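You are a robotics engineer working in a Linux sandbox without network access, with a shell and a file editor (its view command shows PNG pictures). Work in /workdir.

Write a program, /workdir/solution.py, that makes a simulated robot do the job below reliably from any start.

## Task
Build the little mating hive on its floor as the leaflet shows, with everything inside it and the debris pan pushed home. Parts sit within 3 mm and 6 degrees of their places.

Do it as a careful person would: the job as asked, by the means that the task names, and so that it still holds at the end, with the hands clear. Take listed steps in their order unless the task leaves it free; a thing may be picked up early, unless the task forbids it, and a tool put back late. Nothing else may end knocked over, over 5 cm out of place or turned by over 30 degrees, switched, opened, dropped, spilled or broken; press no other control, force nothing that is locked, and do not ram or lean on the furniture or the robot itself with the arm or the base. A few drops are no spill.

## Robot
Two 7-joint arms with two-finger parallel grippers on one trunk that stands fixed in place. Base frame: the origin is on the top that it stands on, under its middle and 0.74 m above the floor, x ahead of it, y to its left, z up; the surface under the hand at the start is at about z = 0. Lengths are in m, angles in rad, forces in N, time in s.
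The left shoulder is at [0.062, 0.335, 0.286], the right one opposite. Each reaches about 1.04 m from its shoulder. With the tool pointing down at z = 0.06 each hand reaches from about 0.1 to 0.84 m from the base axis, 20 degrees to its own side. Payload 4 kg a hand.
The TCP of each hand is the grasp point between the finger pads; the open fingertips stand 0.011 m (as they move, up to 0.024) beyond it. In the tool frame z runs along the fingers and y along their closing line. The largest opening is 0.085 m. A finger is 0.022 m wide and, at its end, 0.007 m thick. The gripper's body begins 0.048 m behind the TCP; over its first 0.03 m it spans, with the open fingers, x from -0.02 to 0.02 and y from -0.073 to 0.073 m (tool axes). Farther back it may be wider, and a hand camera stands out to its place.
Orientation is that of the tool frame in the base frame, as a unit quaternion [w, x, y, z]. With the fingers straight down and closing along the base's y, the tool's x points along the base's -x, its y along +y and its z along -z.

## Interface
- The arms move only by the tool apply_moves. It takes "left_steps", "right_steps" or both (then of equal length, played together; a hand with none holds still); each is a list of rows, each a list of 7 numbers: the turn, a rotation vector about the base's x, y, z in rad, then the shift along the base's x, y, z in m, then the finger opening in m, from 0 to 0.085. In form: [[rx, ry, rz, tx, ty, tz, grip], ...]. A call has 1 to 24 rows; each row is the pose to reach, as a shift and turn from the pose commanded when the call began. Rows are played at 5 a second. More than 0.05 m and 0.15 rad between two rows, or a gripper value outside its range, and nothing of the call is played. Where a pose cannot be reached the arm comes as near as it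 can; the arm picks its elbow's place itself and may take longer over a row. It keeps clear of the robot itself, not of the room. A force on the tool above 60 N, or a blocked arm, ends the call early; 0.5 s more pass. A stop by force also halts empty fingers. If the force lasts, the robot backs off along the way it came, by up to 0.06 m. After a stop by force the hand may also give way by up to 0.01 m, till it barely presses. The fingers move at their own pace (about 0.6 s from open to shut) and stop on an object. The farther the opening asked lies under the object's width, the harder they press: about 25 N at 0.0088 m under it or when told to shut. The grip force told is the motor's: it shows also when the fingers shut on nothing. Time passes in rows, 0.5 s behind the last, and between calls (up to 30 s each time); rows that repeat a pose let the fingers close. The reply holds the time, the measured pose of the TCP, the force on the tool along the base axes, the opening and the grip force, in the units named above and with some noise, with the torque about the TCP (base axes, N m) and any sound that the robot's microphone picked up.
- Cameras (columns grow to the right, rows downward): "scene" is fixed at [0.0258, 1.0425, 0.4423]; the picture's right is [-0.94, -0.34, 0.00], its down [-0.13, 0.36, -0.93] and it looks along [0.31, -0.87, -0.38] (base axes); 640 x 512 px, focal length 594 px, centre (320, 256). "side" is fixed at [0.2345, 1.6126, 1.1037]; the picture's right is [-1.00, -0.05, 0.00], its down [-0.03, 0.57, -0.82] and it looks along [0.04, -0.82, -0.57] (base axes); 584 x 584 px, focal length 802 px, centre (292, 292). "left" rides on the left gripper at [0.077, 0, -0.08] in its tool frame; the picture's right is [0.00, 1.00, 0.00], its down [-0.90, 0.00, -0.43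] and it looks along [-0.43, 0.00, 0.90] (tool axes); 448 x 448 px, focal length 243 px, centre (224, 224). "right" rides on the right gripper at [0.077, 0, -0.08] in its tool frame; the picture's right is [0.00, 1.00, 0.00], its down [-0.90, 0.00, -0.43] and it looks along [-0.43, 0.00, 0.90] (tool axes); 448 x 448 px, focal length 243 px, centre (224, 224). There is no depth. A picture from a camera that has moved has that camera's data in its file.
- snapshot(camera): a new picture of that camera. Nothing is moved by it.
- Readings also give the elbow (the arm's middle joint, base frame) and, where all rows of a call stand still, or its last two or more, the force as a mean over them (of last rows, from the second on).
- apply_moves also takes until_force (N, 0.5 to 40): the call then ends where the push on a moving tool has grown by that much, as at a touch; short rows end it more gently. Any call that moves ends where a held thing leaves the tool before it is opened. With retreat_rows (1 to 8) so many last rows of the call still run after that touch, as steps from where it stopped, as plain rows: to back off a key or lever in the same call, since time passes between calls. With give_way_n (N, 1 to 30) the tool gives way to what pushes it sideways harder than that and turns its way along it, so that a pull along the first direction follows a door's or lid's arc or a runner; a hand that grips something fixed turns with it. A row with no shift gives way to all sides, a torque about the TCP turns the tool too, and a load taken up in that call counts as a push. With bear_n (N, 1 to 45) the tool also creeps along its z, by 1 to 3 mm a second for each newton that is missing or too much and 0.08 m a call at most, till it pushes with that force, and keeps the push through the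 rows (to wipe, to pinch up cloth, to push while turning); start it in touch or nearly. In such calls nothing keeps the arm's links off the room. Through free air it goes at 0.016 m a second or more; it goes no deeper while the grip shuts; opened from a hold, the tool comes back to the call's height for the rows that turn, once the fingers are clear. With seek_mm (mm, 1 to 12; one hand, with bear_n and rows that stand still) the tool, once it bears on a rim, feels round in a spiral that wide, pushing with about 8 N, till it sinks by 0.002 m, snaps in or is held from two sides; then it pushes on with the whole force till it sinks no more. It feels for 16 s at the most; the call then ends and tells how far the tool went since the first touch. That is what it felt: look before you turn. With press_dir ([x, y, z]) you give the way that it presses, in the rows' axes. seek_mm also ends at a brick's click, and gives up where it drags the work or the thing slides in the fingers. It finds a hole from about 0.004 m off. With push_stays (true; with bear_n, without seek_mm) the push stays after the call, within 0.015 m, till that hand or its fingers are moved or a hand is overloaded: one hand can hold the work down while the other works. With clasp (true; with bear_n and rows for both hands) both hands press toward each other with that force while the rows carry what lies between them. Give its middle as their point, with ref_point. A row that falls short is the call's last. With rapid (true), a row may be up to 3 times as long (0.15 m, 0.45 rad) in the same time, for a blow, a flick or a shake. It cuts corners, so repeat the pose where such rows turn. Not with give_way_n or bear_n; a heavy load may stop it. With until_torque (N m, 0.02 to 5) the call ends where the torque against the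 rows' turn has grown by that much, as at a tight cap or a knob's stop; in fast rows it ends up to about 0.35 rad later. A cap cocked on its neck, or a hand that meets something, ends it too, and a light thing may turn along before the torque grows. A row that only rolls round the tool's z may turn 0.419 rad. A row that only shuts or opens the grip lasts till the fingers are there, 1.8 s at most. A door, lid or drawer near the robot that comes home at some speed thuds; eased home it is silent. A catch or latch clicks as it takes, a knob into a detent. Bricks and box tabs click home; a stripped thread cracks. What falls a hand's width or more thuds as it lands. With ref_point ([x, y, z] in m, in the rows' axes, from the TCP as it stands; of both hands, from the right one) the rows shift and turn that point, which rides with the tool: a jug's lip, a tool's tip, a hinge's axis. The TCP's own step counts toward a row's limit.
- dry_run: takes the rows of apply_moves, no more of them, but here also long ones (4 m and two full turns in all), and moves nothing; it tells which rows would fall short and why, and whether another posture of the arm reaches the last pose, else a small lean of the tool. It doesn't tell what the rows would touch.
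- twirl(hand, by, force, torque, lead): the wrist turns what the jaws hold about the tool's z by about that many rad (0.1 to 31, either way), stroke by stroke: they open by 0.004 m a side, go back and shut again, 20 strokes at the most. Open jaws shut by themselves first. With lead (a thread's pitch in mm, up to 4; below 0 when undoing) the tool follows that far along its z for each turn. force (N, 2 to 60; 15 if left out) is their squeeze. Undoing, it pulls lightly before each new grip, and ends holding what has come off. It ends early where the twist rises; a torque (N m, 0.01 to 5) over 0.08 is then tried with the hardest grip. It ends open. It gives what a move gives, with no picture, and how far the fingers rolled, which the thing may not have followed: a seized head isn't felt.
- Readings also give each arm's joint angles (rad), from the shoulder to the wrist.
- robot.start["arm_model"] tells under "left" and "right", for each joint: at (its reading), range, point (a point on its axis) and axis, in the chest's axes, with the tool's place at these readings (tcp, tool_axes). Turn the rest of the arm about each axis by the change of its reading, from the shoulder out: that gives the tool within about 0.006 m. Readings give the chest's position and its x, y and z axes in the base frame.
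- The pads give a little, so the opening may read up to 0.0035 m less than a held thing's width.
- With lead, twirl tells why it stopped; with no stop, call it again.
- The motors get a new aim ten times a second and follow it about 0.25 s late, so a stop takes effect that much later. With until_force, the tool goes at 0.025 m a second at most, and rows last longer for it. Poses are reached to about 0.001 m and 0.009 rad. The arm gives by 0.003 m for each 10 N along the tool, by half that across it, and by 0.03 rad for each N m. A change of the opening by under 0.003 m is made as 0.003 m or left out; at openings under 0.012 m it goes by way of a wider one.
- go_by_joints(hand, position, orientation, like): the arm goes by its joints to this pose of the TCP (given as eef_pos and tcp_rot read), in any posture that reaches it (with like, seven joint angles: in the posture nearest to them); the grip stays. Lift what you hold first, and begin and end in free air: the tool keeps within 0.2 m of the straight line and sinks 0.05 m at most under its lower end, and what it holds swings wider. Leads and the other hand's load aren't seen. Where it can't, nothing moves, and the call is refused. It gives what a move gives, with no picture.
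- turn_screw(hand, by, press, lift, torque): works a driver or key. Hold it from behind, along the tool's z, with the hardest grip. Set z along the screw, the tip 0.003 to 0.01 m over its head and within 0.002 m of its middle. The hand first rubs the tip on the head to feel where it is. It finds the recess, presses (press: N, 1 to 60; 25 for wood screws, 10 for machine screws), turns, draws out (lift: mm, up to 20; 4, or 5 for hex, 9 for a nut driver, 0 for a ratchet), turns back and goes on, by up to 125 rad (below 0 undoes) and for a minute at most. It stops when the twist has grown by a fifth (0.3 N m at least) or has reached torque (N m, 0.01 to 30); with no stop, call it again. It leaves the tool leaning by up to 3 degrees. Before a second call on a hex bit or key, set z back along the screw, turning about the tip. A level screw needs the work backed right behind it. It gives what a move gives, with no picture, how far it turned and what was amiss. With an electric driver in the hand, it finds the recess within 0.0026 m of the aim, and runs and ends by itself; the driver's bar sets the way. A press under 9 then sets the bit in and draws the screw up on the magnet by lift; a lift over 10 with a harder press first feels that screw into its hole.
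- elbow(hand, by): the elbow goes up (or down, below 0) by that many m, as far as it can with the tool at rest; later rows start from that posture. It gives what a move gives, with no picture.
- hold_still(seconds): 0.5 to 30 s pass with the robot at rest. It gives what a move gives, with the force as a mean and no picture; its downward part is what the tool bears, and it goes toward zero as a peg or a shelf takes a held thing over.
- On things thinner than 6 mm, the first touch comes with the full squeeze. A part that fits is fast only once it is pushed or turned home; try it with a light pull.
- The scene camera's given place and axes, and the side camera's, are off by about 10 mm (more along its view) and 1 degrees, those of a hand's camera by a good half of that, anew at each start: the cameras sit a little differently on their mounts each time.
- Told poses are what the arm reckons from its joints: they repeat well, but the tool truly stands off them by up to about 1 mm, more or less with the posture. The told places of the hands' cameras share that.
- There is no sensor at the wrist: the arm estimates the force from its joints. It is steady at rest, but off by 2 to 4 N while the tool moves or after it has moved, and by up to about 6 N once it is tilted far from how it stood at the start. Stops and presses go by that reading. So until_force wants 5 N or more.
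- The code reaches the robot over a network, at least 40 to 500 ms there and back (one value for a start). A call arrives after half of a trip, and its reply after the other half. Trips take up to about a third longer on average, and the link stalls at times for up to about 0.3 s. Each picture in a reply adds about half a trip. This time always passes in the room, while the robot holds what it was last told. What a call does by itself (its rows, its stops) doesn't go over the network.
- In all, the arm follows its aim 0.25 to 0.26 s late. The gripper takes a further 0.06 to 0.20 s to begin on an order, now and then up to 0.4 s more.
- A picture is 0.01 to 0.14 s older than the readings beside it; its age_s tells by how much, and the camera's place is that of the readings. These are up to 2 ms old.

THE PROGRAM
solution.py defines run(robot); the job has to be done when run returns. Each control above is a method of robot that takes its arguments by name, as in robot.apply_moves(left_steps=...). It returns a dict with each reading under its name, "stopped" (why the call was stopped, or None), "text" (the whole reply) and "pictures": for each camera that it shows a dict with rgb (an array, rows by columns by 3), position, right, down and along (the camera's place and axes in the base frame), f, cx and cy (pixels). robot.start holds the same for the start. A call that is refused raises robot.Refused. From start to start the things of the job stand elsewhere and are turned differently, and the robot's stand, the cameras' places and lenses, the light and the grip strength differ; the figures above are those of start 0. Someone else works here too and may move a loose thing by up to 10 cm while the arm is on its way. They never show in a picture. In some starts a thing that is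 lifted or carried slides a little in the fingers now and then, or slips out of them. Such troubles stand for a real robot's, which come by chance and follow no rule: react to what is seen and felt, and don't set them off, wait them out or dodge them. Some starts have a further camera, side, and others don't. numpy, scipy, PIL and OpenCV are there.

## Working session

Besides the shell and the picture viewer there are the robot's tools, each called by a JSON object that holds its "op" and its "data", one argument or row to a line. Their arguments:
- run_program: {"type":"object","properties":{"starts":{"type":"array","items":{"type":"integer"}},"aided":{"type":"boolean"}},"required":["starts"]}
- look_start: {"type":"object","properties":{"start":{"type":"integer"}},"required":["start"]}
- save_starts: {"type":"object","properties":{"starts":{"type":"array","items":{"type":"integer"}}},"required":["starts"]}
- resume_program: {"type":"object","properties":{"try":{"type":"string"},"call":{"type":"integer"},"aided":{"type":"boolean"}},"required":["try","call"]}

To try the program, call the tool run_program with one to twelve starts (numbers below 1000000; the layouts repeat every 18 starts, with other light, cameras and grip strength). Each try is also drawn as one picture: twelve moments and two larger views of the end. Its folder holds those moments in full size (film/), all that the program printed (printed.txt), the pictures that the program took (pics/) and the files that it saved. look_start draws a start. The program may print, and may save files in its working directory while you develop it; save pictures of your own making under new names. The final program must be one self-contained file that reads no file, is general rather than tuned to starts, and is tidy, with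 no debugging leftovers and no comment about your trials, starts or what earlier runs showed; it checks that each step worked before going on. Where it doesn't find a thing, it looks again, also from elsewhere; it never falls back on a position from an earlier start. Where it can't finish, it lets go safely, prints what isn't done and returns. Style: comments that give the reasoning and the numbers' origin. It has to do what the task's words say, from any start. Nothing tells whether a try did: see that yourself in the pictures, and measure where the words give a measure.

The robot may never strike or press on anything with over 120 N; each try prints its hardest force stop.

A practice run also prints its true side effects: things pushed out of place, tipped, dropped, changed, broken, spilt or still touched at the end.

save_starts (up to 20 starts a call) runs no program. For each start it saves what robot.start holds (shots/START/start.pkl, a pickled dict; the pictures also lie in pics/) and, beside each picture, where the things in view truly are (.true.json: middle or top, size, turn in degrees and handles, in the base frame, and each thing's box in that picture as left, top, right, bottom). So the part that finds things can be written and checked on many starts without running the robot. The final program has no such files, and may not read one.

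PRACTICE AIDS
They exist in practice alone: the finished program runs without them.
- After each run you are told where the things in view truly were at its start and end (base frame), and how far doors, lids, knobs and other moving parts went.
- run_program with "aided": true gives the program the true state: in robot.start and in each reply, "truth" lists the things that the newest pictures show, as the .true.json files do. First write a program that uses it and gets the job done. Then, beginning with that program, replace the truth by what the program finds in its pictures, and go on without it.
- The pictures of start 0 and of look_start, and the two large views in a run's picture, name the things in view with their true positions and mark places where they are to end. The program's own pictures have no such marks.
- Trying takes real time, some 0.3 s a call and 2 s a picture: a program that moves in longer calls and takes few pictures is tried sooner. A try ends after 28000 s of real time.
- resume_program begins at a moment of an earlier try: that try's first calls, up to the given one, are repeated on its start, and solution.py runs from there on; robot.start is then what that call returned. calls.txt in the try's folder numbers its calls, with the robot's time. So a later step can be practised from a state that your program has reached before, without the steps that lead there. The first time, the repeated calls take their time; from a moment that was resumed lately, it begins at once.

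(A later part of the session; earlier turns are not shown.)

```bash
cd /workdir && cat src/c_shapes.py src/d_vision.py
```

```text
# ----------------------------------------------------------------------------
# Shapes.  Every thing is a few coloured boxes and upright rods, written down
# in millimetres as measured in close pictures; the origin is under its middle.
# ----------------------------------------------------------------------------
WOOD, GREEN, BLUE, YELLOW, RED, ORANGE, CREAM, GREY, BROWN, PAPER, VENEER, PLAIN = range(12)


def box(x, y, z, colour):
    """A box.  A single number for x or y means from minus to plus that much."""
    spans = [(-s, s) if np.isscalar(s) else sorted(s) for s in (x, y, z)]
    return [[*np.transpose(spans).ravel(), colour, 0]]


def rod(x, y, radius, z, colour, corner=False):
    """An upright rod; of one that rounds off a corner only the outer quarter shows."""
    return [[x - radius, y - radius, z[0], x + radius, y + radius, z[1], colour, 1 + corner]]


def mirrored(solids, *axes):
    """The solids with their mirror images along each of the axes."""
    for axis in axes:
        images = np.array(solids, float)
        images[:, [axis, axis + 3]] = -images[:, [axis + 3, axis]]
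        solids = solids + images.tolist()
    return solids


def ring(x, y, radius, z):
    """The outline of a hole."""
    return [(x + radius * math.cos(a), y + radius * math.sin(a), z) for a in np.linspace(0, 2 * np.pi, 17)]


def steps(length, spacing):
    """Evenly spread shares of a length, at most this far apart."""
    count = max(1, math.ceil(length / spacing))
    return (np.arange(count) + 0.5) / count


class Shape:
    """Solids, with points on their edges (to fit) and on their skin (to recognise)."""

    def __init__(self, solids, marks=(), spacing=2.5 * MM):
        solids = np.array(solids, float)
        self.low, self.high = solids[:, :3] * MM, solids[:, 3:6] * MM
        self.colours, self.round, self.corner = solids[:, 6].astype(int), solids[:, 7] > 0, solids[:, 7] > 1
        self.middles, self.halves = (self.low + self.high) / 2, (self.high - self.low) / 2
        self.least, self.most = self.low.min(0), self.high.max(0)
        self.middle, self.half = (self.least + self.most) / 2, (self.most - self.least) / 2
        self.radius, self.spacing = np.linalg.norm(self.half), spacing
        edges = [self.rims(i, spacing) if self.round[i] else self.ridges(i, spacing) for i in range(len(solids))]
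        for line in marks:
            for a, b in itertools.pairwise(np.array(line) * MM):
                edges.append([[*(a + s * (b - a)), *unit(b - a)] for s in steps(np.linalg.norm(b - a), spacing)])
        self.edges = np.vstack([np.reshape(rows, (-1, 6)) for rows in edges])
        skin = np.vstack([self.faces(i, self.radius / 16) for i in range(len(solids))])
        self.skin = skin[self.distance(skin[:, :3] + 0.1 * MM * skin[:, 3:6]) > 0]

    def balls(self):
        """Eighty small balls spread over the shape, corners first, to stand for it when it is carried."""
        points = np.vstack([self.edges[:, :3], self.skin[:, :3]])
        away, chosen = np.linalg.norm(points - self.middle, axis=1), []
        for _ in range(80):
            chosen.append(points[away.argmax()])
            to_newest = np.linalg.norm(points - chosen[-1], axis=1)
            away = np.minimum(away, to_newest) if chosen[1:] else to_newest
        return np.c_[chosen, np.full(80, away.max() / 4)]

    def ridges(self, i, spacing):
        """Point and direction along a box's edges, but not where they lie flush with a neighbour."""
        found = [np.zeros((0, 6))]
        for axis in np.flatnonzero(self.halves[i] > 1.6 * MM):
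            along, across, upward = np.roll(np.eye(3), -axis, 0)
            sides = [a * across + b * upward for a, b in itertools.product((-1, 1), repeat=2)]
            shares = 2 * steps(2 * self.halves[i, axis], spacing)[:, None] - 1
            for side in sides:
                points = self.middles[i] + self.halves[i] * (side + shares * along)
                filled = sum(self.distance(points + 0.1 * MM * probe) == 0 for probe in sides)
                found.append(np.c_[points, np.tile(along, (len(points), 1))][filled % 2 == 1])
        return np.vstack(found)

    def radials(self, i, angles):
        """The directions from a rod's axis at these angles, as far as it shows there."""
        radials = np.c_[np.cos(angles), np.sin(angles)]
        return radials[(radials * self.middles[i, :2] * self.corner[i] >= 0).all(1)]

    def rims(self, i, spacing):
        radius = self.halves[i, 0]
        return [[*(self.middles[i, :2] + radius * out), z, -out[1], out[0], 0] for z in (self.low[i, 2], self.high[i, 2])
                for out in self.radials(i, 2 * np.pi * steps(2 * np.pi * radius, spacing / 2))]

    def faces(self, i, spacing):
        """Point, normal and colour on the faces of a solid."""
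        found = []
        for axis, sign in itertools.product(range(3), (-1, 1)):
            shares = [[sign] if k == axis else 2 * steps(2 * self.halves[i, k], spacing) - 1 for k in range(3)]
            points = np.array(list(itertools.product(*shares)))
            normals = np.tile(sign * np.eye(3)[axis], (len(points), 1))
            if self.round[i]:
                # Squeeze the square onto the circle.
                points[:, :2] *= np.sqrt(1 - points[:, 1::-1] ** 2 / 2)
                normals = normals if axis == 2 else points * [1, 1, 0]
            if np.prod(np.delete(self.halves[i], axis)) > spacing ** 2 / 8:
                found.append(np.c_[self.middles[i] + self.halves[i] * points, normals, np.full(len(points), self.colours[i])])
        return np.vstack(found + [np.zeros((0, 7))])

    def outlines(self, eye):
        """The edges, with the lines where the rods turn away from this eye."""
        found = [self.edges]
        for i in np.flatnonzero(self.round):
            middle, half = self.middles[i], self.halves[i]
            away = np.linalg.norm((eye - middle)[:2])
            if away > 1.5 * half[0]:
                angles = math.atan2(*(eye - middle)[1::-1]) + np.array([-1, 1]) * math.acos(half[0] / away)
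                found += [[[*(middle + half * [*out, 2 * s - 1]), 0, 0, 1] for s in steps(2 * half[2], 1.5 * MM)]
                          for out in self.radials(i, angles)]
        return np.vstack(found)

    def distance(self, points):
        """How far the points lie outside; zero within."""
        corner = self.halves[:, 0] * self.round
        x, y, z = (np.maximum(abs(points[:, k, None] - self.middles[:, k]) - self.halves[:, k] + (k < 2) * corner, 0)
                   for k in range(3))
        return np.sqrt((np.maximum(np.sqrt(x * x + y * y) - corner, 0) ** 2 + z * z).min(1))

    def hits(self, eye, rays):
        """At what multiple of each ray from the eye the shape begins (inf for a miss)."""
        out = np.full(len(rays), np.inf)
        pace = 1 / np.where(abs(rays) < 1e-9, 1e-9, rays)
        ends = (self.least - eye) * pace, (self.most - eye) * pace
        near = np.flatnonzero(np.minimum(*ends).max(1).clip(0) < np.maximum(*ends).min(1))
        # The solids are taken a hair smaller, so that none hides its own edges.
        ends = [[(limit[:, k] - eye[k]) * pace[near, k, None] for limit in (self.low + 1e-4, self.high - 1e-4)] for k in range(3)]
        enter = np.maximum.reduce([np.minimum(*pair) for pair in ends])
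        leave = np.minimum.reduce([np.maximum(*pair) for pair in ends])
        for i in np.flatnonzero(self.round):
            offset, level = (eye - self.middles[i])[:2], rays[near, :2]
            a, b = (level ** 2).sum(1) + 1e-12, level @ offset
            root = np.sqrt(np.maximum(b * b - a * (offset @ offset - (self.halves[i, 0] - 2e-4) ** 2), 0))
            enter[:, i], leave[:, i] = np.maximum(enter[:, i], (-b - root) / a), np.minimum(leave[:, i], (root - b) / a)
        out[near] = np.where((enter < leave) & (leave > 0), enter, np.inf).min(1)
        return out


def tray(x, y, height, wall, radius, colour):
    """An open box with rounded corners."""
    return (box(x - wall, y - wall, (0, wall), colour) + mirrored(box((x - wall, x), y - radius, (0, height), colour), 0)
            + mirrored(box(x - radius, (y - wall, y), (0, height), colour), 1)
            + mirrored(rod(x - radius, y - radius, radius, (0, height), colour, True), 0, 1))


# The floor: x runs from the entrance to the feeder end, the pan's slot opens toward -y.
DECK, EAVES = 26, 126
POST = (box((89, 107), (49, 67), (DECK, EAVES), WOOD)
        + box((82, 89), (49, 53.4), (DECK, EAVES), WOOD) + box((82, 89), (62.6, 67), (DECK, EAVES), WOOD)
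        + box((89, 93.4), (42, 49), (DECK, EAVES), WOOD) + box((102.6, 107), (42, 49), (DECK, EAVES), WOOD))
FLOOR = Shape(
    box(107, 67, (0, 4), BROWN) + mirrored(box((71, 107), 67, (4, 18), WOOD), 0) + box(71, (46, 67), (4, 18), WOOD)
    + box(107, 67, (18, DECK), WOOD) + mirrored(POST, 0, 1)
    + rod(98, 58, 3, (EAVES, 134), PLAIN) + rod(-98, -58, 3, (EAVES, 134), PLAIN)
    + box((-140, -107), 41.5, (18, DECK), WOOD) + box((-78, 22), 40, (DECK, DECK + 0.3), GREY)
    + box((31, 35), 40, (DECK, 30), WOOD) + box((82, 86), 35, (DECK, 30), WOOD)
    + mirrored(box((40, 76), (46, 50), (DECK, 30), WOOD), 1)
    + box((-122, -118), 32, (DECK, 30), WOOD) + mirrored(box((-118, -104), (27.5, 32), (DECK, 30), WOOD), 1))
PAN = Shape(tray(69.5, 54.7, 11, 1, 3, GREY) + box(12, (-82, -54.7), (0, 3), GREY) + rod(0, -73, 8, (3, 28), RED))
FEEDER = Shape(tray(22.5, 45, 80, 2, 3.5, ORANGE))
CANDY = Shape(box(16, 36, (0, 34), CREAM))
END_WALL = Shape(box(48.5, 4, (0, 100), BLUE))
ENTRANCE_WALL = Shape(box(48.5, 4, (12, 100), YELLOW) + mirrored(box((18, 48.5), 4, (0, 12), YELLOW), 0))
TEETH = (-88.5, -76.2), (-56, -43.3), (-23, -10.2), (10, 19.7), (28.1, 88.5)
SIDE_WALL = Shape(sum((box(tooth, 4, (90, 100), GREEN) for tooth in TEETH), box(88.5, 4, (0, 90), GREEN)))
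EXCLUDER = Shape(box(3, 62, (90, 98), GREY) + box(2, 47, (0, 90), PLAIN))
BLOCK = Shape(box(6, 25, (0, 24), RED))
FRAME = Shape(box(9, 62, (77, 85), WOOD) + mirrored(box(6, (40, 46), (0, 77), WOOD), 1)
              + box(6, 40, (0, 5.5), WOOD) + box(1, 40, (5.5, 77), PLAIN))
CROWN = Shape(box(107, 67, (0, 6), WOOD) + box(7, 50, (6, 22), WOOD) + mirrored(box((75, 89), 50, (6, 22), WOOD), 0),
              [ring(-49.6, 0, 7, 6), ring(98, 58, 4, 6), ring(-98, -58, 4, 6)])
CELL = Shape(rod(0, 0, 10.8, (31, 43), RED) + rod(0, 0, 6, (21, 31), RED) + rod(0, 0, 4.5, (5, 21), PLAIN) + rod(0, 0, 2, (0, 5), PLAIN))
ROOF = Shape(box(114.5, 74.5, (0, 35), GREEN) + box(114.5, 74.5, (35, 37), GREY) + box(30, 7, (37, 57), BROWN))

# What is on the table besides the parts: two racks with pegs, and a stand for the cell.
WALL_RACK = Shape(sum((mirrored(box((22, 38), (y + 5.3, y + 11), (8, 30), BROWN), 0, 1) for y in (-66, -22, 22, 66)),
                      box(94, 85, (0, 8), BROWN)))
FRAME_RACK = Shape(sum((mirrored(box((x + 7, x + 13), (22, 38), (8, 30), BROWN), 0, 1) for x in (-69, -23, 23, 69)),
                       box(88, 60, (0, 8), BROWN)))
CELL_STAND = Shape(rod(0, 0, 19.5, (0, 4), BROWN) + rod(0, 0, 13.3, (4, 35), BROWN), [ring(0, 0, 6, 35)])
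# The leaflet is a sheet that leans back by 30 degrees from its lower edge.
LEAFLET = Shape(box((0, 298), 207.5, (-1, 0), PAPER), spacing=8 * MM)
# From its lower edge: the table top, and the leaflet's stand and the two walls behind it.
TABLE = Shape(box((-686, 214), (-700, 680), (-1, 0), VENEER), spacing=8 * MM)
ROOM = Shape(box((80, 190), 130, (0, 120), PLAIN) + box((214, 400), 900, (0, 1500), PLAIN)
             + box((-900, 400), (-900, -700), (0, 1500), PLAIN), spacing=1.0)
LEAN = pose((0, 0, 8 * MM), turn(-EY * math.radians(59.7)))


class Thing:
    """A shape at a pose, on the table or carried along by another thing or a hand."""

    def __init__(self, name, shape, at, on=None):
        self.name, self.shape, self.at, self.on = name, shape, at, on

    @property
    def T(self):
        return self.at if self.on is None else self.on.T @ self.at

    @T.setter
    def T(self, value):
        self.at = value if self.on is None else inverse(self.on.T) @ value

    def fix_to(self, carrier):
        """From now on the thing goes with the carrier (None: stays where it is)."""
        here, self.on = self.T, carrier
        self.T = here

    def middle(self):
        return carry(self.T, self.shape.middle)

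    def pivot(self):
        """The frame in which its small motions are reckoned: in a hand the tool's, else at its middle."""
        if self.on is None:
            return pose(self.middle())
        return pose(self.middle(), self.on.T[:3, :3]) if isinstance(self.on, Thing) else self.on.T


# ----------------------------------------------------------------------------
# The robot's body as balls (x, y, z, radius), measured in pictures of it.
# ----------------------------------------------------------------------------
def chain(start, end, radius):
    """Balls along a line, close enough to make a smooth rod."""
    count = math.ceil(math.dist(start, end) / (0.8 * radius)) + 1
    return np.c_[np.linspace(start, end, count), np.full(count, radius)]


def fingertip(gap):
    """How far the tips stand beyond the TCP: the fingers swing on links of 57 mm."""
    return math.sqrt((57 * MM) ** 2 - (gap / 2 - 5 * MM) ** 2) - 32 * MM


def finger_balls(gap):
    """Both fingers, in the tool frame: tip, pad, knuckle and the links behind."""
    y, z = gap / 2 / MM, fingertip(gap) / MM
    finger = [(x, y + 3.5, z - 3.5, 3.5) for x in (-8, -2.7, 2.7, 8)]
    finger += [(x, y + 6.3, z - back, 6.3) for x in (-5.5, 5.5) for back in (12, 21, 30)]
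    finger += [(x, y + 7, z - 53, 7) for x in (-13, 13)]
    finger += [(0, y + 15, z - 44, 14), (0, y / 2 + 36, z / 2 - 58, 15), (0, 47 + y / 8, -62 - 0.66 * y, 16)]
    return np.vstack([finger, np.array(finger) * [1, -1, 1, 1]]) * MM


# The palm and the gripper's body, the camera on its bracket, and the box opposite.
HAND_BALLS = MM * np.vstack([
    chain((0, -22, -70), (0, 22, -70), 21), [(0, 0, -108, 41), (0, 0, -135, 41), (-44, 0, -95, 20), (-44, 0, -112, 20)],
    [(81, 0, -100, 22), (55, 0, -115, 18)], chain((52, -30, -157), (52, 30, -157), 22)])
# The camera pole stands between the arms and leans back.
POLE_BALLS = MM * np.vstack([chain((0, 0, 10), (0, 0, 55), 52), chain((-30, 0, 75), (-110, 0, 75), 38),
                             chain((-80, 0, 90), (-380, 0, 900), 28)])

# ----------------------------------------------------------------------------
# Pictures.  Only the hands' cameras are used: they come close, and their
# poses are known from the joints.
# ----------------------------------------------------------------------------
# The camera in the tool frame, as the robot's description gives it.
MOUNT = pose((0.0767, 0, -0.0803), turn(EY * -0.4445) @ turn(EZ * np.pi / 2))
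# Within one picture the told camera pose is good to about 2 mrad and 0.6 mm; the
# mount as a whole may be off by 10 mrad and 6 mm.
VIEW_SCATTER = np.repeat([0.002, 0.6 * MM], 3)
< truncated lines 267-382 >
...  def depths(self, scene):
        """How far off the robot or a known thing is in each pixel."""
        height, width = self.robot.shape
        grid = (np.mgrid[1.5:width:4, 1.5:height:4].T - self.centre) / self.f
        rays = np.c_[grid.reshape(-1, 2), np.ones(grid.size // 2)]
        nearest = np.full(len(rays), 9.0)
        for thing in scene:
            local = inverse(thing.T) @ self.T
            nearest = np.minimum(nearest, thing.shape.hits(local[:3, 3], rays @ local[:3, :3].T))
        nearest = cv2.erode(nearest.reshape(grid.shape[:2]).astype(np.float32), np.ones((3, 3)))
        return np.minimum(self.robot, cv2.resize(nearest, (width, height), interpolation=cv2.INTER_NEAREST))

    def edges_of(self, thing, scene):
        """The points and directions of the thing's edges that show, in its own frame."""
        to_camera = inverse(self.T) @ thing.T
        edges = thing.shape.outlines(inverse(to_camera)[:3, 3])
        # Points closer together than two pixels tell nothing new.
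        pixel = np.linalg.norm(carry(to_camera, thing.shape.middle)) / self.f
        edges = edges[::max(1, int(2 * pixel / thing.shape.spacing))]
        return edges[self.visible(carry(to_camera, edges[:, :3]), scene)]

    def normals(self, points, directions):
        """Across the pictured edge at each point (camera axes), and whether it has a length there."""
        along = directions[..., :2] - points[..., :2] * directions[..., 2:] / np.maximum(points[..., 2:], 1e-3)
        length = np.sqrt(along[..., 0] ** 2 + along[..., 1] ** 2) + 1e-9
        return along[..., ::-1] * [-1, 1] / length[..., None], length > 0.25

    def nearest_edges(self, pixels, normals, reach):
        """How far along each normal the picture has an edge, and how distinct it is (0 to 1)."""
        offsets = np.arange(-reach - 0.5, reach + 0.6, 0.5)
        line = pixels[:, None] + normals[:, None] * offsets[:, None]
        x, y = (look_up(slope, line, True) for slope in self.slopes)
        a, b = normals[:, None, :1], normals[:, None, 1:]
        across, along = np.sqrt(((x * a + y * b) ** 2).mean(2)), np.sqrt(((y * a - x * b) ** 2).mean(2))
        strength = ((across - 1.5 * along) / look_up(self.faint, line).clip(1.5))[:, 1:-1].clip(0, 4)
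        peaks = (across[:, 1:-1] >= across[:, :-2]) & (across[:, 1:-1] > across[:, 2:]) & (strength > 0.7)
        rows = np.arange(len(pixels))
        best = (peaks * np.sqrt(strength) * np.exp(-1.4 * (offsets[1:-1] / reach) ** 2)).argmax(1)
        before, at, after = (across[rows, best + k] for k in range(3))
        exact = offsets[best + 1] + 0.25 * (before - after) / np.minimum(before - 2 * at + after, -1e-6)
        found = peaks[rows, best]
        return exact * found, strength[rows, best] / 4 * found


# ----------------------------------------------------------------------------
# Fitting poses to the edges in pictures.
# ----------------------------------------------------------------------------
def standing(shift, angle):
    """How far a thing that rests on something level may be off: about and along the base's axes."""
    return np.array([0.002, 0.002, angle, shift, shift, 0.3 * MM])


def fit(views, scene, free, reaches=(4, 3, 2, 1.5, 1.5), mounts=False, using=None):
    """Move things till their edges lie on those in the views (Gauss-Newton, robustly weighted).

    free maps each thing to how far it may be off, as turns and shifts at its pivot.  What rides on a free thing goes with it and helps to
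    find it.  Each view's pose may give a little, and with mounts each camera's too.
    Returns the remaining uncertainty (a covariance) of each thing.
    """
    cameras = list({id(view.camera): view.camera for view in views}.values()) if mounts else []
    unknowns = [*free, *views, *cameras]
    place = {id(unknown): 6 * i + np.arange(6) for i, unknown in enumerate(unknowns)}
    prior = np.concatenate([*free.values(), *[VIEW_SCATTER] * len(views), *[MOUNT_SCATTER] * len(cameras)]) ** -2.0
    state = np.concatenate([np.zeros(6 * len(free)), *[v.slip for v in views], *[c.error for c in cameras]])
    movers = {thing: [m for m in (thing, thing.on) if m in free] for thing in scene}
    pairs = [(view, thing) for view in views for thing in using or scene if movers[thing]]
    for step, reach in enumerate(reaches):
        if step % 3 == 0:
            showing = [view.edges_of(thing, scene) for view, thing in pairs]
        pivots = {m: m.pivot() for m in free}
        H, g = np.diag(prior), -prior * state
        for (view, thing), edges in zip(pairs, showing):
            if len(edges) < 4:
                continue
            from_base = inverse(view.T)
            points = carry(from_base @ thing.T, edges[:, :3])
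            normals, usable = view.normals(points, edges[:, 3:] @ (from_base @ thing.T)[:3, :3].T)
            offsets, weights = view.nearest_edges(view.pixels(points), normals, reach)
            # Neighbouring points err alike, so each counts as if it were good to a pixel only.
            weights = weights * usable / (1 + (offsets / (0.3 * reach)) ** 2)
            pull = np.c_[normals, -(normals * points[:, :2]).sum(1) / points[:, 2]] * view.f / points[:, 2:]
            blocks = {id(u): -np.c_[np.cross(points, pull), pull] for u in (view, view.camera) if id(u) in place}
            for mover in movers[thing]:
                pivot = from_base @ pivots[mover]
                blocks[id(mover)] = np.c_[np.cross(points - pivot[:3, 3], pull) @ pivot[:3, :3], pull @ pivot[:3, :3]]
            J, index = np.hstack(list(blocks.values())), np.concatenate([place[key] for key in blocks])
            H[np.ix_(index, index)] += (J.T * weights) @ J
            g[index] += (J.T * weights) @ offsets
        change = np.linalg.solve(H, g)
        state += change
        # What rides is moved first, while its carrier still stands where the pivots were taken.
        for mover in sorted(free, key=lambda m: m.on not in free):
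            mover.T = pivots[mover] @ nudge(change[place[id(mover)]]) @ inverse(pivots[mover]) @ mover.T
        for view in views:
            view.slip = state[place[id(view)]].copy()
        for camera in cameras:
            camera.error = state[place[id(camera)]].copy()
    spread = np.linalg.inv(H)
    return {m: spread[np.ix_(place[id(m)], place[id(m)])] for m in free}


def family(thing, scene):
    """The thing and what rides on it."""
    return [thing] + [other for other in scene if other.on is thing]


def support(views, scene, things):
    """How well the views bear out these things: the shares of their edges and of their
    colours that are there, and how many pixels of edge were in sight."""
    edge = colour = edge_count = colour_count = length = 0
    for view, thing in itertools.product(views, things):
        to_camera = inverse(view.T) @ thing.T
        # Near views show more, and count for more.
        weight = 1 / (carry(to_camera, thing.shape.middle) ** 2).sum()
        edges = view.edges_of(thing, scene)
        if len(edges):
            points = carry(to_camera, edges[:, :3])
            normals, usable = view.normals(points, edges[:, 3:] @ to_camera[:3, :3].T)
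            offsets, strength = view.nearest_edges(view.pixels(points), normals, 1.5)
            edge += weight * (usable * (strength > 0) * np.exp(-offsets ** 2 / 2)).sum()
            edge_count, length = edge_count + weight * usable.sum(), length + 2 * usable.sum()
        skin = thing.shape.skin[thing.shape.skin[:, 6] != PLAIN][::3]
        points = carry(to_camera, skin[:, :3])
        facing = -(unit(points) * (skin[:, 3:6] @ to_camera[:3, :3].T)).sum(1)
        shown = facing > 0.2
        shown[shown] = view.visible(points[shown], scene)
        for kind in np.unique(skin[shown, 6]):
            these = shown & (skin[:, 6] == kind)
            colour += weight * look_up(view.likeness(int(kind)), view.pixels(points[these])) @ facing[these]
        colour_count += weight * facing[shown].sum()
    return edge / max(edge_count, 1e-9), colour / max(colour_count, 1e-9), length


def try_fit(views, scene, free, reaches, using):
    """The support after a fit that may be a wrong one, and so mustn't leave its mark on the views."""
    slips = [view.slip for view in views]
    fit(views, scene, free, reaches, using=using)
    found = support(views, scene, using)
    for view, slip in zip(views, slips):
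        view.slip = slip
    return found


# ----------------------------------------------------------------------------
# Searching.  The pictures are laid onto level planes at the heights of a thing's
# upper faces, and its pattern of colours and edges is slid and turned over them.
# ----------------------------------------------------------------------------
EDGE = -1


def pattern(things, cell):
    """Rows of x, y, height, colour (or EDGE), direction and weight, for the things seen from
    above.  Their faces and edges count for them, their colour just beyond counts against."""
    def uncovered(points, slack):
        eye = 50 * EZ
        return np.min([t.shape.hits(carry(inverse(t.T), eye), (points - eye) @ t.T[:3, :3]) for t in things], 0) > 1 + slack

    rows = []
    for thing in things:
        skin, edges = thing.shape.skin, thing.shape.edges
        skin = skin[(skin[:, 3:6] @ thing.T[2, :3] > 0.45) & (skin[:, 6] != PLAIN)]
        rows.append(np.c_[carry(thing.T, skin[:, :3]), skin[:, 6], np.zeros(len(skin))])
        along = edges[:, 3:] @ thing.T[:3, :3].T
        level = abs(along[:, 2]) < 0.3
        # Edges on the ground are hidden from half of all sides.
        edges = np.c_[carry(thing.T, edges[:, :3]), np.full(len(edges), EDGE), np.arctan2(along[:, 1], along[:, 0])][level]
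        rows.append(edges[edges[:, 2] > thing.middle()[2] * (thing.shape.half[2] > 7 * MM and thing.shape is not FLOOR)- MM])
    rows = np.vstack(rows)
    rows = rows[uncovered(rows[:, :3], -1e-5)]
    # Heights within a cell of one another share a plane, and the six fullest planes are kept.
    heights, groups, dice = [], [], np.random.default_rng(0)
    while len(rows) and len(heights) < 6:
        counts = (abs(rows[::7, None, 2] - rows[:, 2]) < 0.6 * cell).sum(1)
        on_plane = abs(rows[:, 2] - rows[::7, 2][counts.argmax()]) < 0.6 * cell
        heights.append(np.median(rows[on_plane, 2]))
        rows[on_plane, 2] = heights[-1]
        groups += [rows[on_plane & (rows[:, 3] == kind)] for kind in np.unique(rows[on_plane, 3])]
        rows = rows[abs(rows[:, 2] - heights[-1]) > max(0.6 * cell, np.ptp(rows[:, 2]) * (cell > 10 * MM) / 8)]
    faces, lines, beyond = [], [], []
    for group in groups:
        count = 2 + int(2 * math.sqrt(len(group)))
        (lines if group[0, 3] == EDGE else faces).append(dice.permutation(group)[:count])
        if group[0, 3] != EDGE:
            around = dice.uniform(0, 2 * np.pi, 600)
            outside = dice.choice(group, 600)
            outside[:, :2] += 3 * cell * np.c_[np.cos(around), np.sin(around)]
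            clear = np.min([t.shape.distance(carry(inverse(t.T), outside[:, :3])) for t in things], 0) > 1.5 * cell
            beyond.append(outside[clear & uncovered(outside[:, :3], 1)][:count])
    return np.vstack([np.c_[rows, np.full(len(rows), weight / max(len(rows), 1))]
                      for rows, weight in zip(map(np.vstack, (faces, lines, beyond)), (0.5, 1.0, -0.3))])


def plane_evidence(views, scene, grid, wanted):
    """For each wanted (height, colour or EDGE): what the views show over the grid at that height.

    An edge is a complex number of twice its direction, so that edges which agree add up.
    """
    sums = {key: [0, 0.1] for key in wanted}
    for view in views:
        depths, from_base = view.depths(scene), inverse(view.T)
        level = (grid @ from_base[:3, :2].T + from_base[:3, 3]).astype(np.float32)
        for height in {key[0] for key in wanted}:
            points = level + np.float32(height * from_base[:3, 2])
            pixels = view.pixels(points).astype(np.float32)
            shown = (points[..., 2] > 0.03) & (look_up(depths, pixels) > points[..., 2] + 0.003)
            weight = cv2.erode(np.float32(shown), None) / np.einsum("ijk,ijk->ij", points, points)
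            for key in (key for key in wanted if key[0] == height and weight.any()):
                if key[1] == EDGE:
                    shades = look_up(view.shades, pixels)
                    x, y = cv2.Sobel(shades, -1, 0, 1), cv2.Sobel(shades, -1, 1, 0)
                    xx, yy, xy = (np.einsum("ijk,ijk->ij", a, b) for a, b in ((x, x), (y, y), (x, y)))
                    # A step of 12 % (four times that, after Sobel) counts half.
                    value = (yy - xx - 2j * xy) / (xx + yy + 0.5 ** 2)
                else:
                    value = look_up(view.likeness(int(key[1])), pixels)
                sums[key] = sums[key][0] + weight * value, sums[key][1] + weight
    means = {key: total / weight + np.zeros(grid.shape[:2]) for key, (total, weight) in sums.items()}
    return {key: [cv2.GaussianBlur(np.float32(part), (0, 0), 0.7) for part in (mean.real, mean.imag)] for key, mean in means.items()}


def likely_places(views, scene, things, within, count):
    """The planar motions that bring the things to where the views show them best.

    within(points) tells which places on the table may be tried.
    """
    cell = np.clip(max(t.shape.radius for t in things) / 24, 2.5 * MM, 15 * MM)
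    rows = pattern(things, cell)
    rim = int(np.linalg.norm(rows[:, :2], axis=1).max() / cell) + 2
    coarse = np.mgrid[-0.6:1.3:0.02, -1.2:1.2:0.02].reshape(2, -1).T
    coarse = coarse[within(coarse)]
    if len(coarse) == 0:
        return []
    low, high = coarse.min(0) - 0.02 - rim * cell, coarse.max(0) + 0.02 + rim * cell
    grid = np.mgrid[low[0]:high[0]:cell, low[1]:high[1]:cell].transpose(1, 2, 0)
    planes = plane_evidence(views, scene, grid, {tuple(key) for key in rows[:, 2:4]})
    inner = grid[rim:-rim, rim:-rim]
    best, best_yaw = np.zeros((2, *inner.shape[:2]), np.float32)
    for yaw in 2 * np.pi * steps(2 * np.pi * rim, 2):
        total = np.zeros_like(best)
        cells = (rows[:, :2] @ turn(EZ * yaw)[:2, :2].T / cell).round().astype(int) + rim
        for (i, j), (height, kind, direction, weight) in zip(cells.tolist(), rows[:, 2:].tolist()):
            shares = (math.cos(2 * (direction + yaw)), math.sin(2 * (direction + yaw))) if kind == EDGE else (1,)
            for plane, share in zip(planes[height, kind], shares):
                cv2.scaleAdd(plane[i:i + len(best), j:j + best.shape[1]], weight * share, total, total)
        best_yaw[total > best] = yaw
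        best = np.maximum(best, total)
    best *= within(inner.reshape(-1, 2)).reshape(best.shape)
    peaks = np.argwhere((best == ndimage.maximum_filter(best, 7)) & (best > 0.12))
    peaks = sorted(map(tuple, peaks), key=lambda p: -best[p])[:count]
    return [flat(*inner[p], float(best_yaw[p])) for p in peaks if best[p] > 0.7 * best[peaks[0]]]
```

```bash
cd /workdir && sed -n 1,130p src/d_vision.py
```

```text
# ----------------------------------------------------------------------------
# Pictures.  Only the hands' cameras are used: they come close, and their
# poses are known from the joints.
# ----------------------------------------------------------------------------
# The camera in the tool frame, as the robot's description gives it.
MOUNT = pose((0.0767, 0, -0.0803), turn(EY * -0.4445) @ turn(EZ * np.pi / 2))
# Within one picture the told camera pose is good to about 2 mrad and 0.6 mm; the
# mount as a whole may be off by 10 mrad and 6 mm.
VIEW_SCATTER = np.repeat([0.002, 0.6 * MM], 3)
MOUNT_SCATTER = np.repeat([0.010, 6 * MM], 3)


# A shade is (log red/green, log blue/green, log green) less the table's, which takes
# out each camera's cast and exposure.  A colour runs from its lit to its shaded look.
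SHADES = {WOOD: [(-0.05, -0.14, 0.65), (0.15, -0.55, -0.6)], GREEN: [(-0.42, 0.06, 0.5), (-0.42, -0.22, -1.0)],
          BLUE: [(-0.41, 0.45, 0.45), (-0.48, 0.32, -1.3)], YELLOW: [(-0.07, -0.38, 0.75), (0.10, -0.85, -0.9)],
          RED: [(0.38, 0.21, 0.1), (1.20, 0.05, -1.4)], ORANGE: [(0.28, -0.25, 0.3), (0.75, -1.10, -1.4)],
          CREAM: [(-0.18, 0.09, 0.9), (-0.12, 0.04, 0.4)], GREY: [(-0.21, 0.23, 0.9), (-0.18, 0.18, -1.1)],
          BROWN: [(0.04, -0.09, 0.3), (0.16, -0.34, -1.2)], PAPER: [(-0.20, 0.14, 0.9), (-0.19, 0.12, 0.3)],
          VENEER: [(-0.02, 0.02, 0.2), (0.03, -0.04, -0.9)]}
SHADE_SPREAD = np.array([0.07, 0.09, 0.5])


class Camera:
    """What is learnt about one camera: the error of its mount, and the table's tint in it."""

    def __init__(self):
        self.error = np.zeros(6)
        self.doubt = 8 * MM
        self.table = np.array([0.25, -0.30, 4.5])

    def learn_table(self, views):
        """Take the table's shade as the median of what lies at its height ahead of the robot."""
        ground = np.mgrid[0.1:0.55:0.01, -0.35:0.35:0.01, 0:1].reshape(3, -1).T
        shades = []
        for view in views:
            points = carry(inverse(view.T), ground)
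            shades.append(look_up(view.shades, view.pixels(points[view.open_to(points)])))
        self.table = np.median(np.vstack(shades), 0)


def look_up(image, pixels, smooth=False):
    """The image's values at an array of pixel places; zero outside."""
    pixels = np.asarray(pixels, np.float32)
    if pixels.size == 0:
        return np.zeros(pixels.shape[:-1] + image.shape[2:], image.dtype)
    how = cv2.INTER_CUBIC if smooth else cv2.INTER_LINEAR
    rows = pixels.reshape(-1, pixels.shape[-2], 2)
    # OpenCV takes maps of less than 32768 rows.
    values = [cv2.remap(image, rows[i:i + 30000], None, how) for i in range(0, len(rows), 30000)]
    return np.concatenate(values).reshape(pixels.shape[:-1] + image.shape[2:])


class View:
    """One picture with its camera's pose, and how far away the robot's own body is in each pixel."""

    def __init__(self, picture, camera, balls):
        self.camera, self.slip = camera, np.zeros(6)
        axes = np.array([picture["right"], picture["down"], picture["along"]]).T
        self.told = pose(picture["position"], Rotation.from_matrix(axes).as_matrix())
        # The told centre counts from the corner of the first pixel, not from its middle.
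        self.f, self.centre = picture["f"], np.array([picture["cx"], picture["cy"]]) - 0.5
        self.rgb = picture["rgb"]
        soft = cv2.GaussianBlur(self.rgb.astype(np.float32), (0, 0), 0.6)
        self.slopes = cv2.Scharr(soft, -1, 1, 0) / 32, cv2.Scharr(soft, -1, 0, 1) / 32
        # A step counts as an edge from 3 % of the brightness, over the grain of 1.5 levels.
        self.faint = 0.03 * cv2.GaussianBlur(soft.mean(2), (0, 0), 1.5) + 1.5
        logs = np.log(soft + 3)
        self.shades = np.dstack([logs[..., 0] - logs[..., 1], logs[..., 2] - logs[..., 1], logs[..., 1]])
        self.balls, self.maps = balls, {}
        self.mask_robot()

    @property
    def T(self):
        return self.told @ nudge(self.camera.error + self.slip)

    def mask_robot(self):
        self.robot = np.full(self.faint.shape, 9, np.float32)
        centres = carry(inverse(self.T), self.balls[:, :3])
        around = np.linspace(0, 2 * np.pi, 16, endpoint=False)[:, None]
        for i in np.argsort(-centres[:, 2]):
            centre, radius = centres[i], self.balls[i, 3] + self.camera.doubt
            if centre[2] > 0.5 * radius and centre @ centre > (1.3 * radius) ** 2:
                right = unit(np.cross(EY, centre))
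                rim = centre + 1.05 * radius * (np.cos(around) * right + np.sin(around) * np.cross(unit(centre), right))
                outline = self.pixels(rim).clip(-5000, 5000).round().astype(np.int32)
                cv2.fillConvexPoly(self.robot, outline, centre[2] - self.balls[i, 3] / 2)

    def pixels(self, points):
        """Where points given in the camera's own axes lie in the picture."""
        return points[..., :2] / np.maximum(points[..., 2:], 1e-3) * self.f + self.centre

    def open_to(self, points):
        """Which points (camera axes) are in the picture and not behind the robot."""
        pixels = self.pixels(points)
        inside = (abs(pixels - self.centre) < self.centre - 4).all(-1) & (points[..., 2] > 0.03)
        column, row = np.moveaxis(np.where(inside[..., None], pixels + 0.5, 0).astype(int), -1, 0)
        return inside & (self.robot[row, column] > points[..., 2])

    def visible(self, points, scene):
        """Which points (camera axes) nothing hides."""
        clear = self.open_to(points)
        for thing in scene:
            if clear.any():
                local = inverse(thing.T) @ self.T
                clear[clear] = thing.shape.hits(local[:3, 3], points[clear] @ local[:3, :3].T) > 0.9995
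        return clear

    def worth(self, things):
        """How much of the things is in the picture, and how large."""
        points = carry(inverse(self.T), np.vstack([carry(t.T, t.shape.skin[::40, :3]) for t in things]))
        return (self.open_to(points) / np.linalg.norm(points, axis=1)).mean()

    def likeness(self, colour):
        """How like the colour each pixel is, from 0 to 1."""
        if colour not in self.maps:
            lit, shaded = np.array(SHADES[colour]) / SHADE_SPREAD
            offset, line = ((self.shades - self.camera.table) / SHADE_SPREAD - lit).astype(np.float32), np.float32(shaded - lit)
            share = (offset @ line / (line @ line)).clip(0, 1)
            # Strong colours scatter more, as their weakest channel is nearly dark.
            slack = 1 + (2 * share + 1) * (colour in (RED, ORANGE))
            self.maps[colour] = 1 / (1 + (((offset - share[..., None] * line) ** 2).sum(2) / (3 * slack ** 2)) ** 3)
        return self.maps[colour]

    def depths(self, scene):
        """How far off the robot or a known thing is in each pixel."""
        height, width = self.robot.shape
        grid = (np.mgrid[1.5:width:4, 1.5:height:4].T - self.centre) / self.f
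        rays = np.c_[grid.reshape(-1, 2), np.ones(grid.size // 2)]
```

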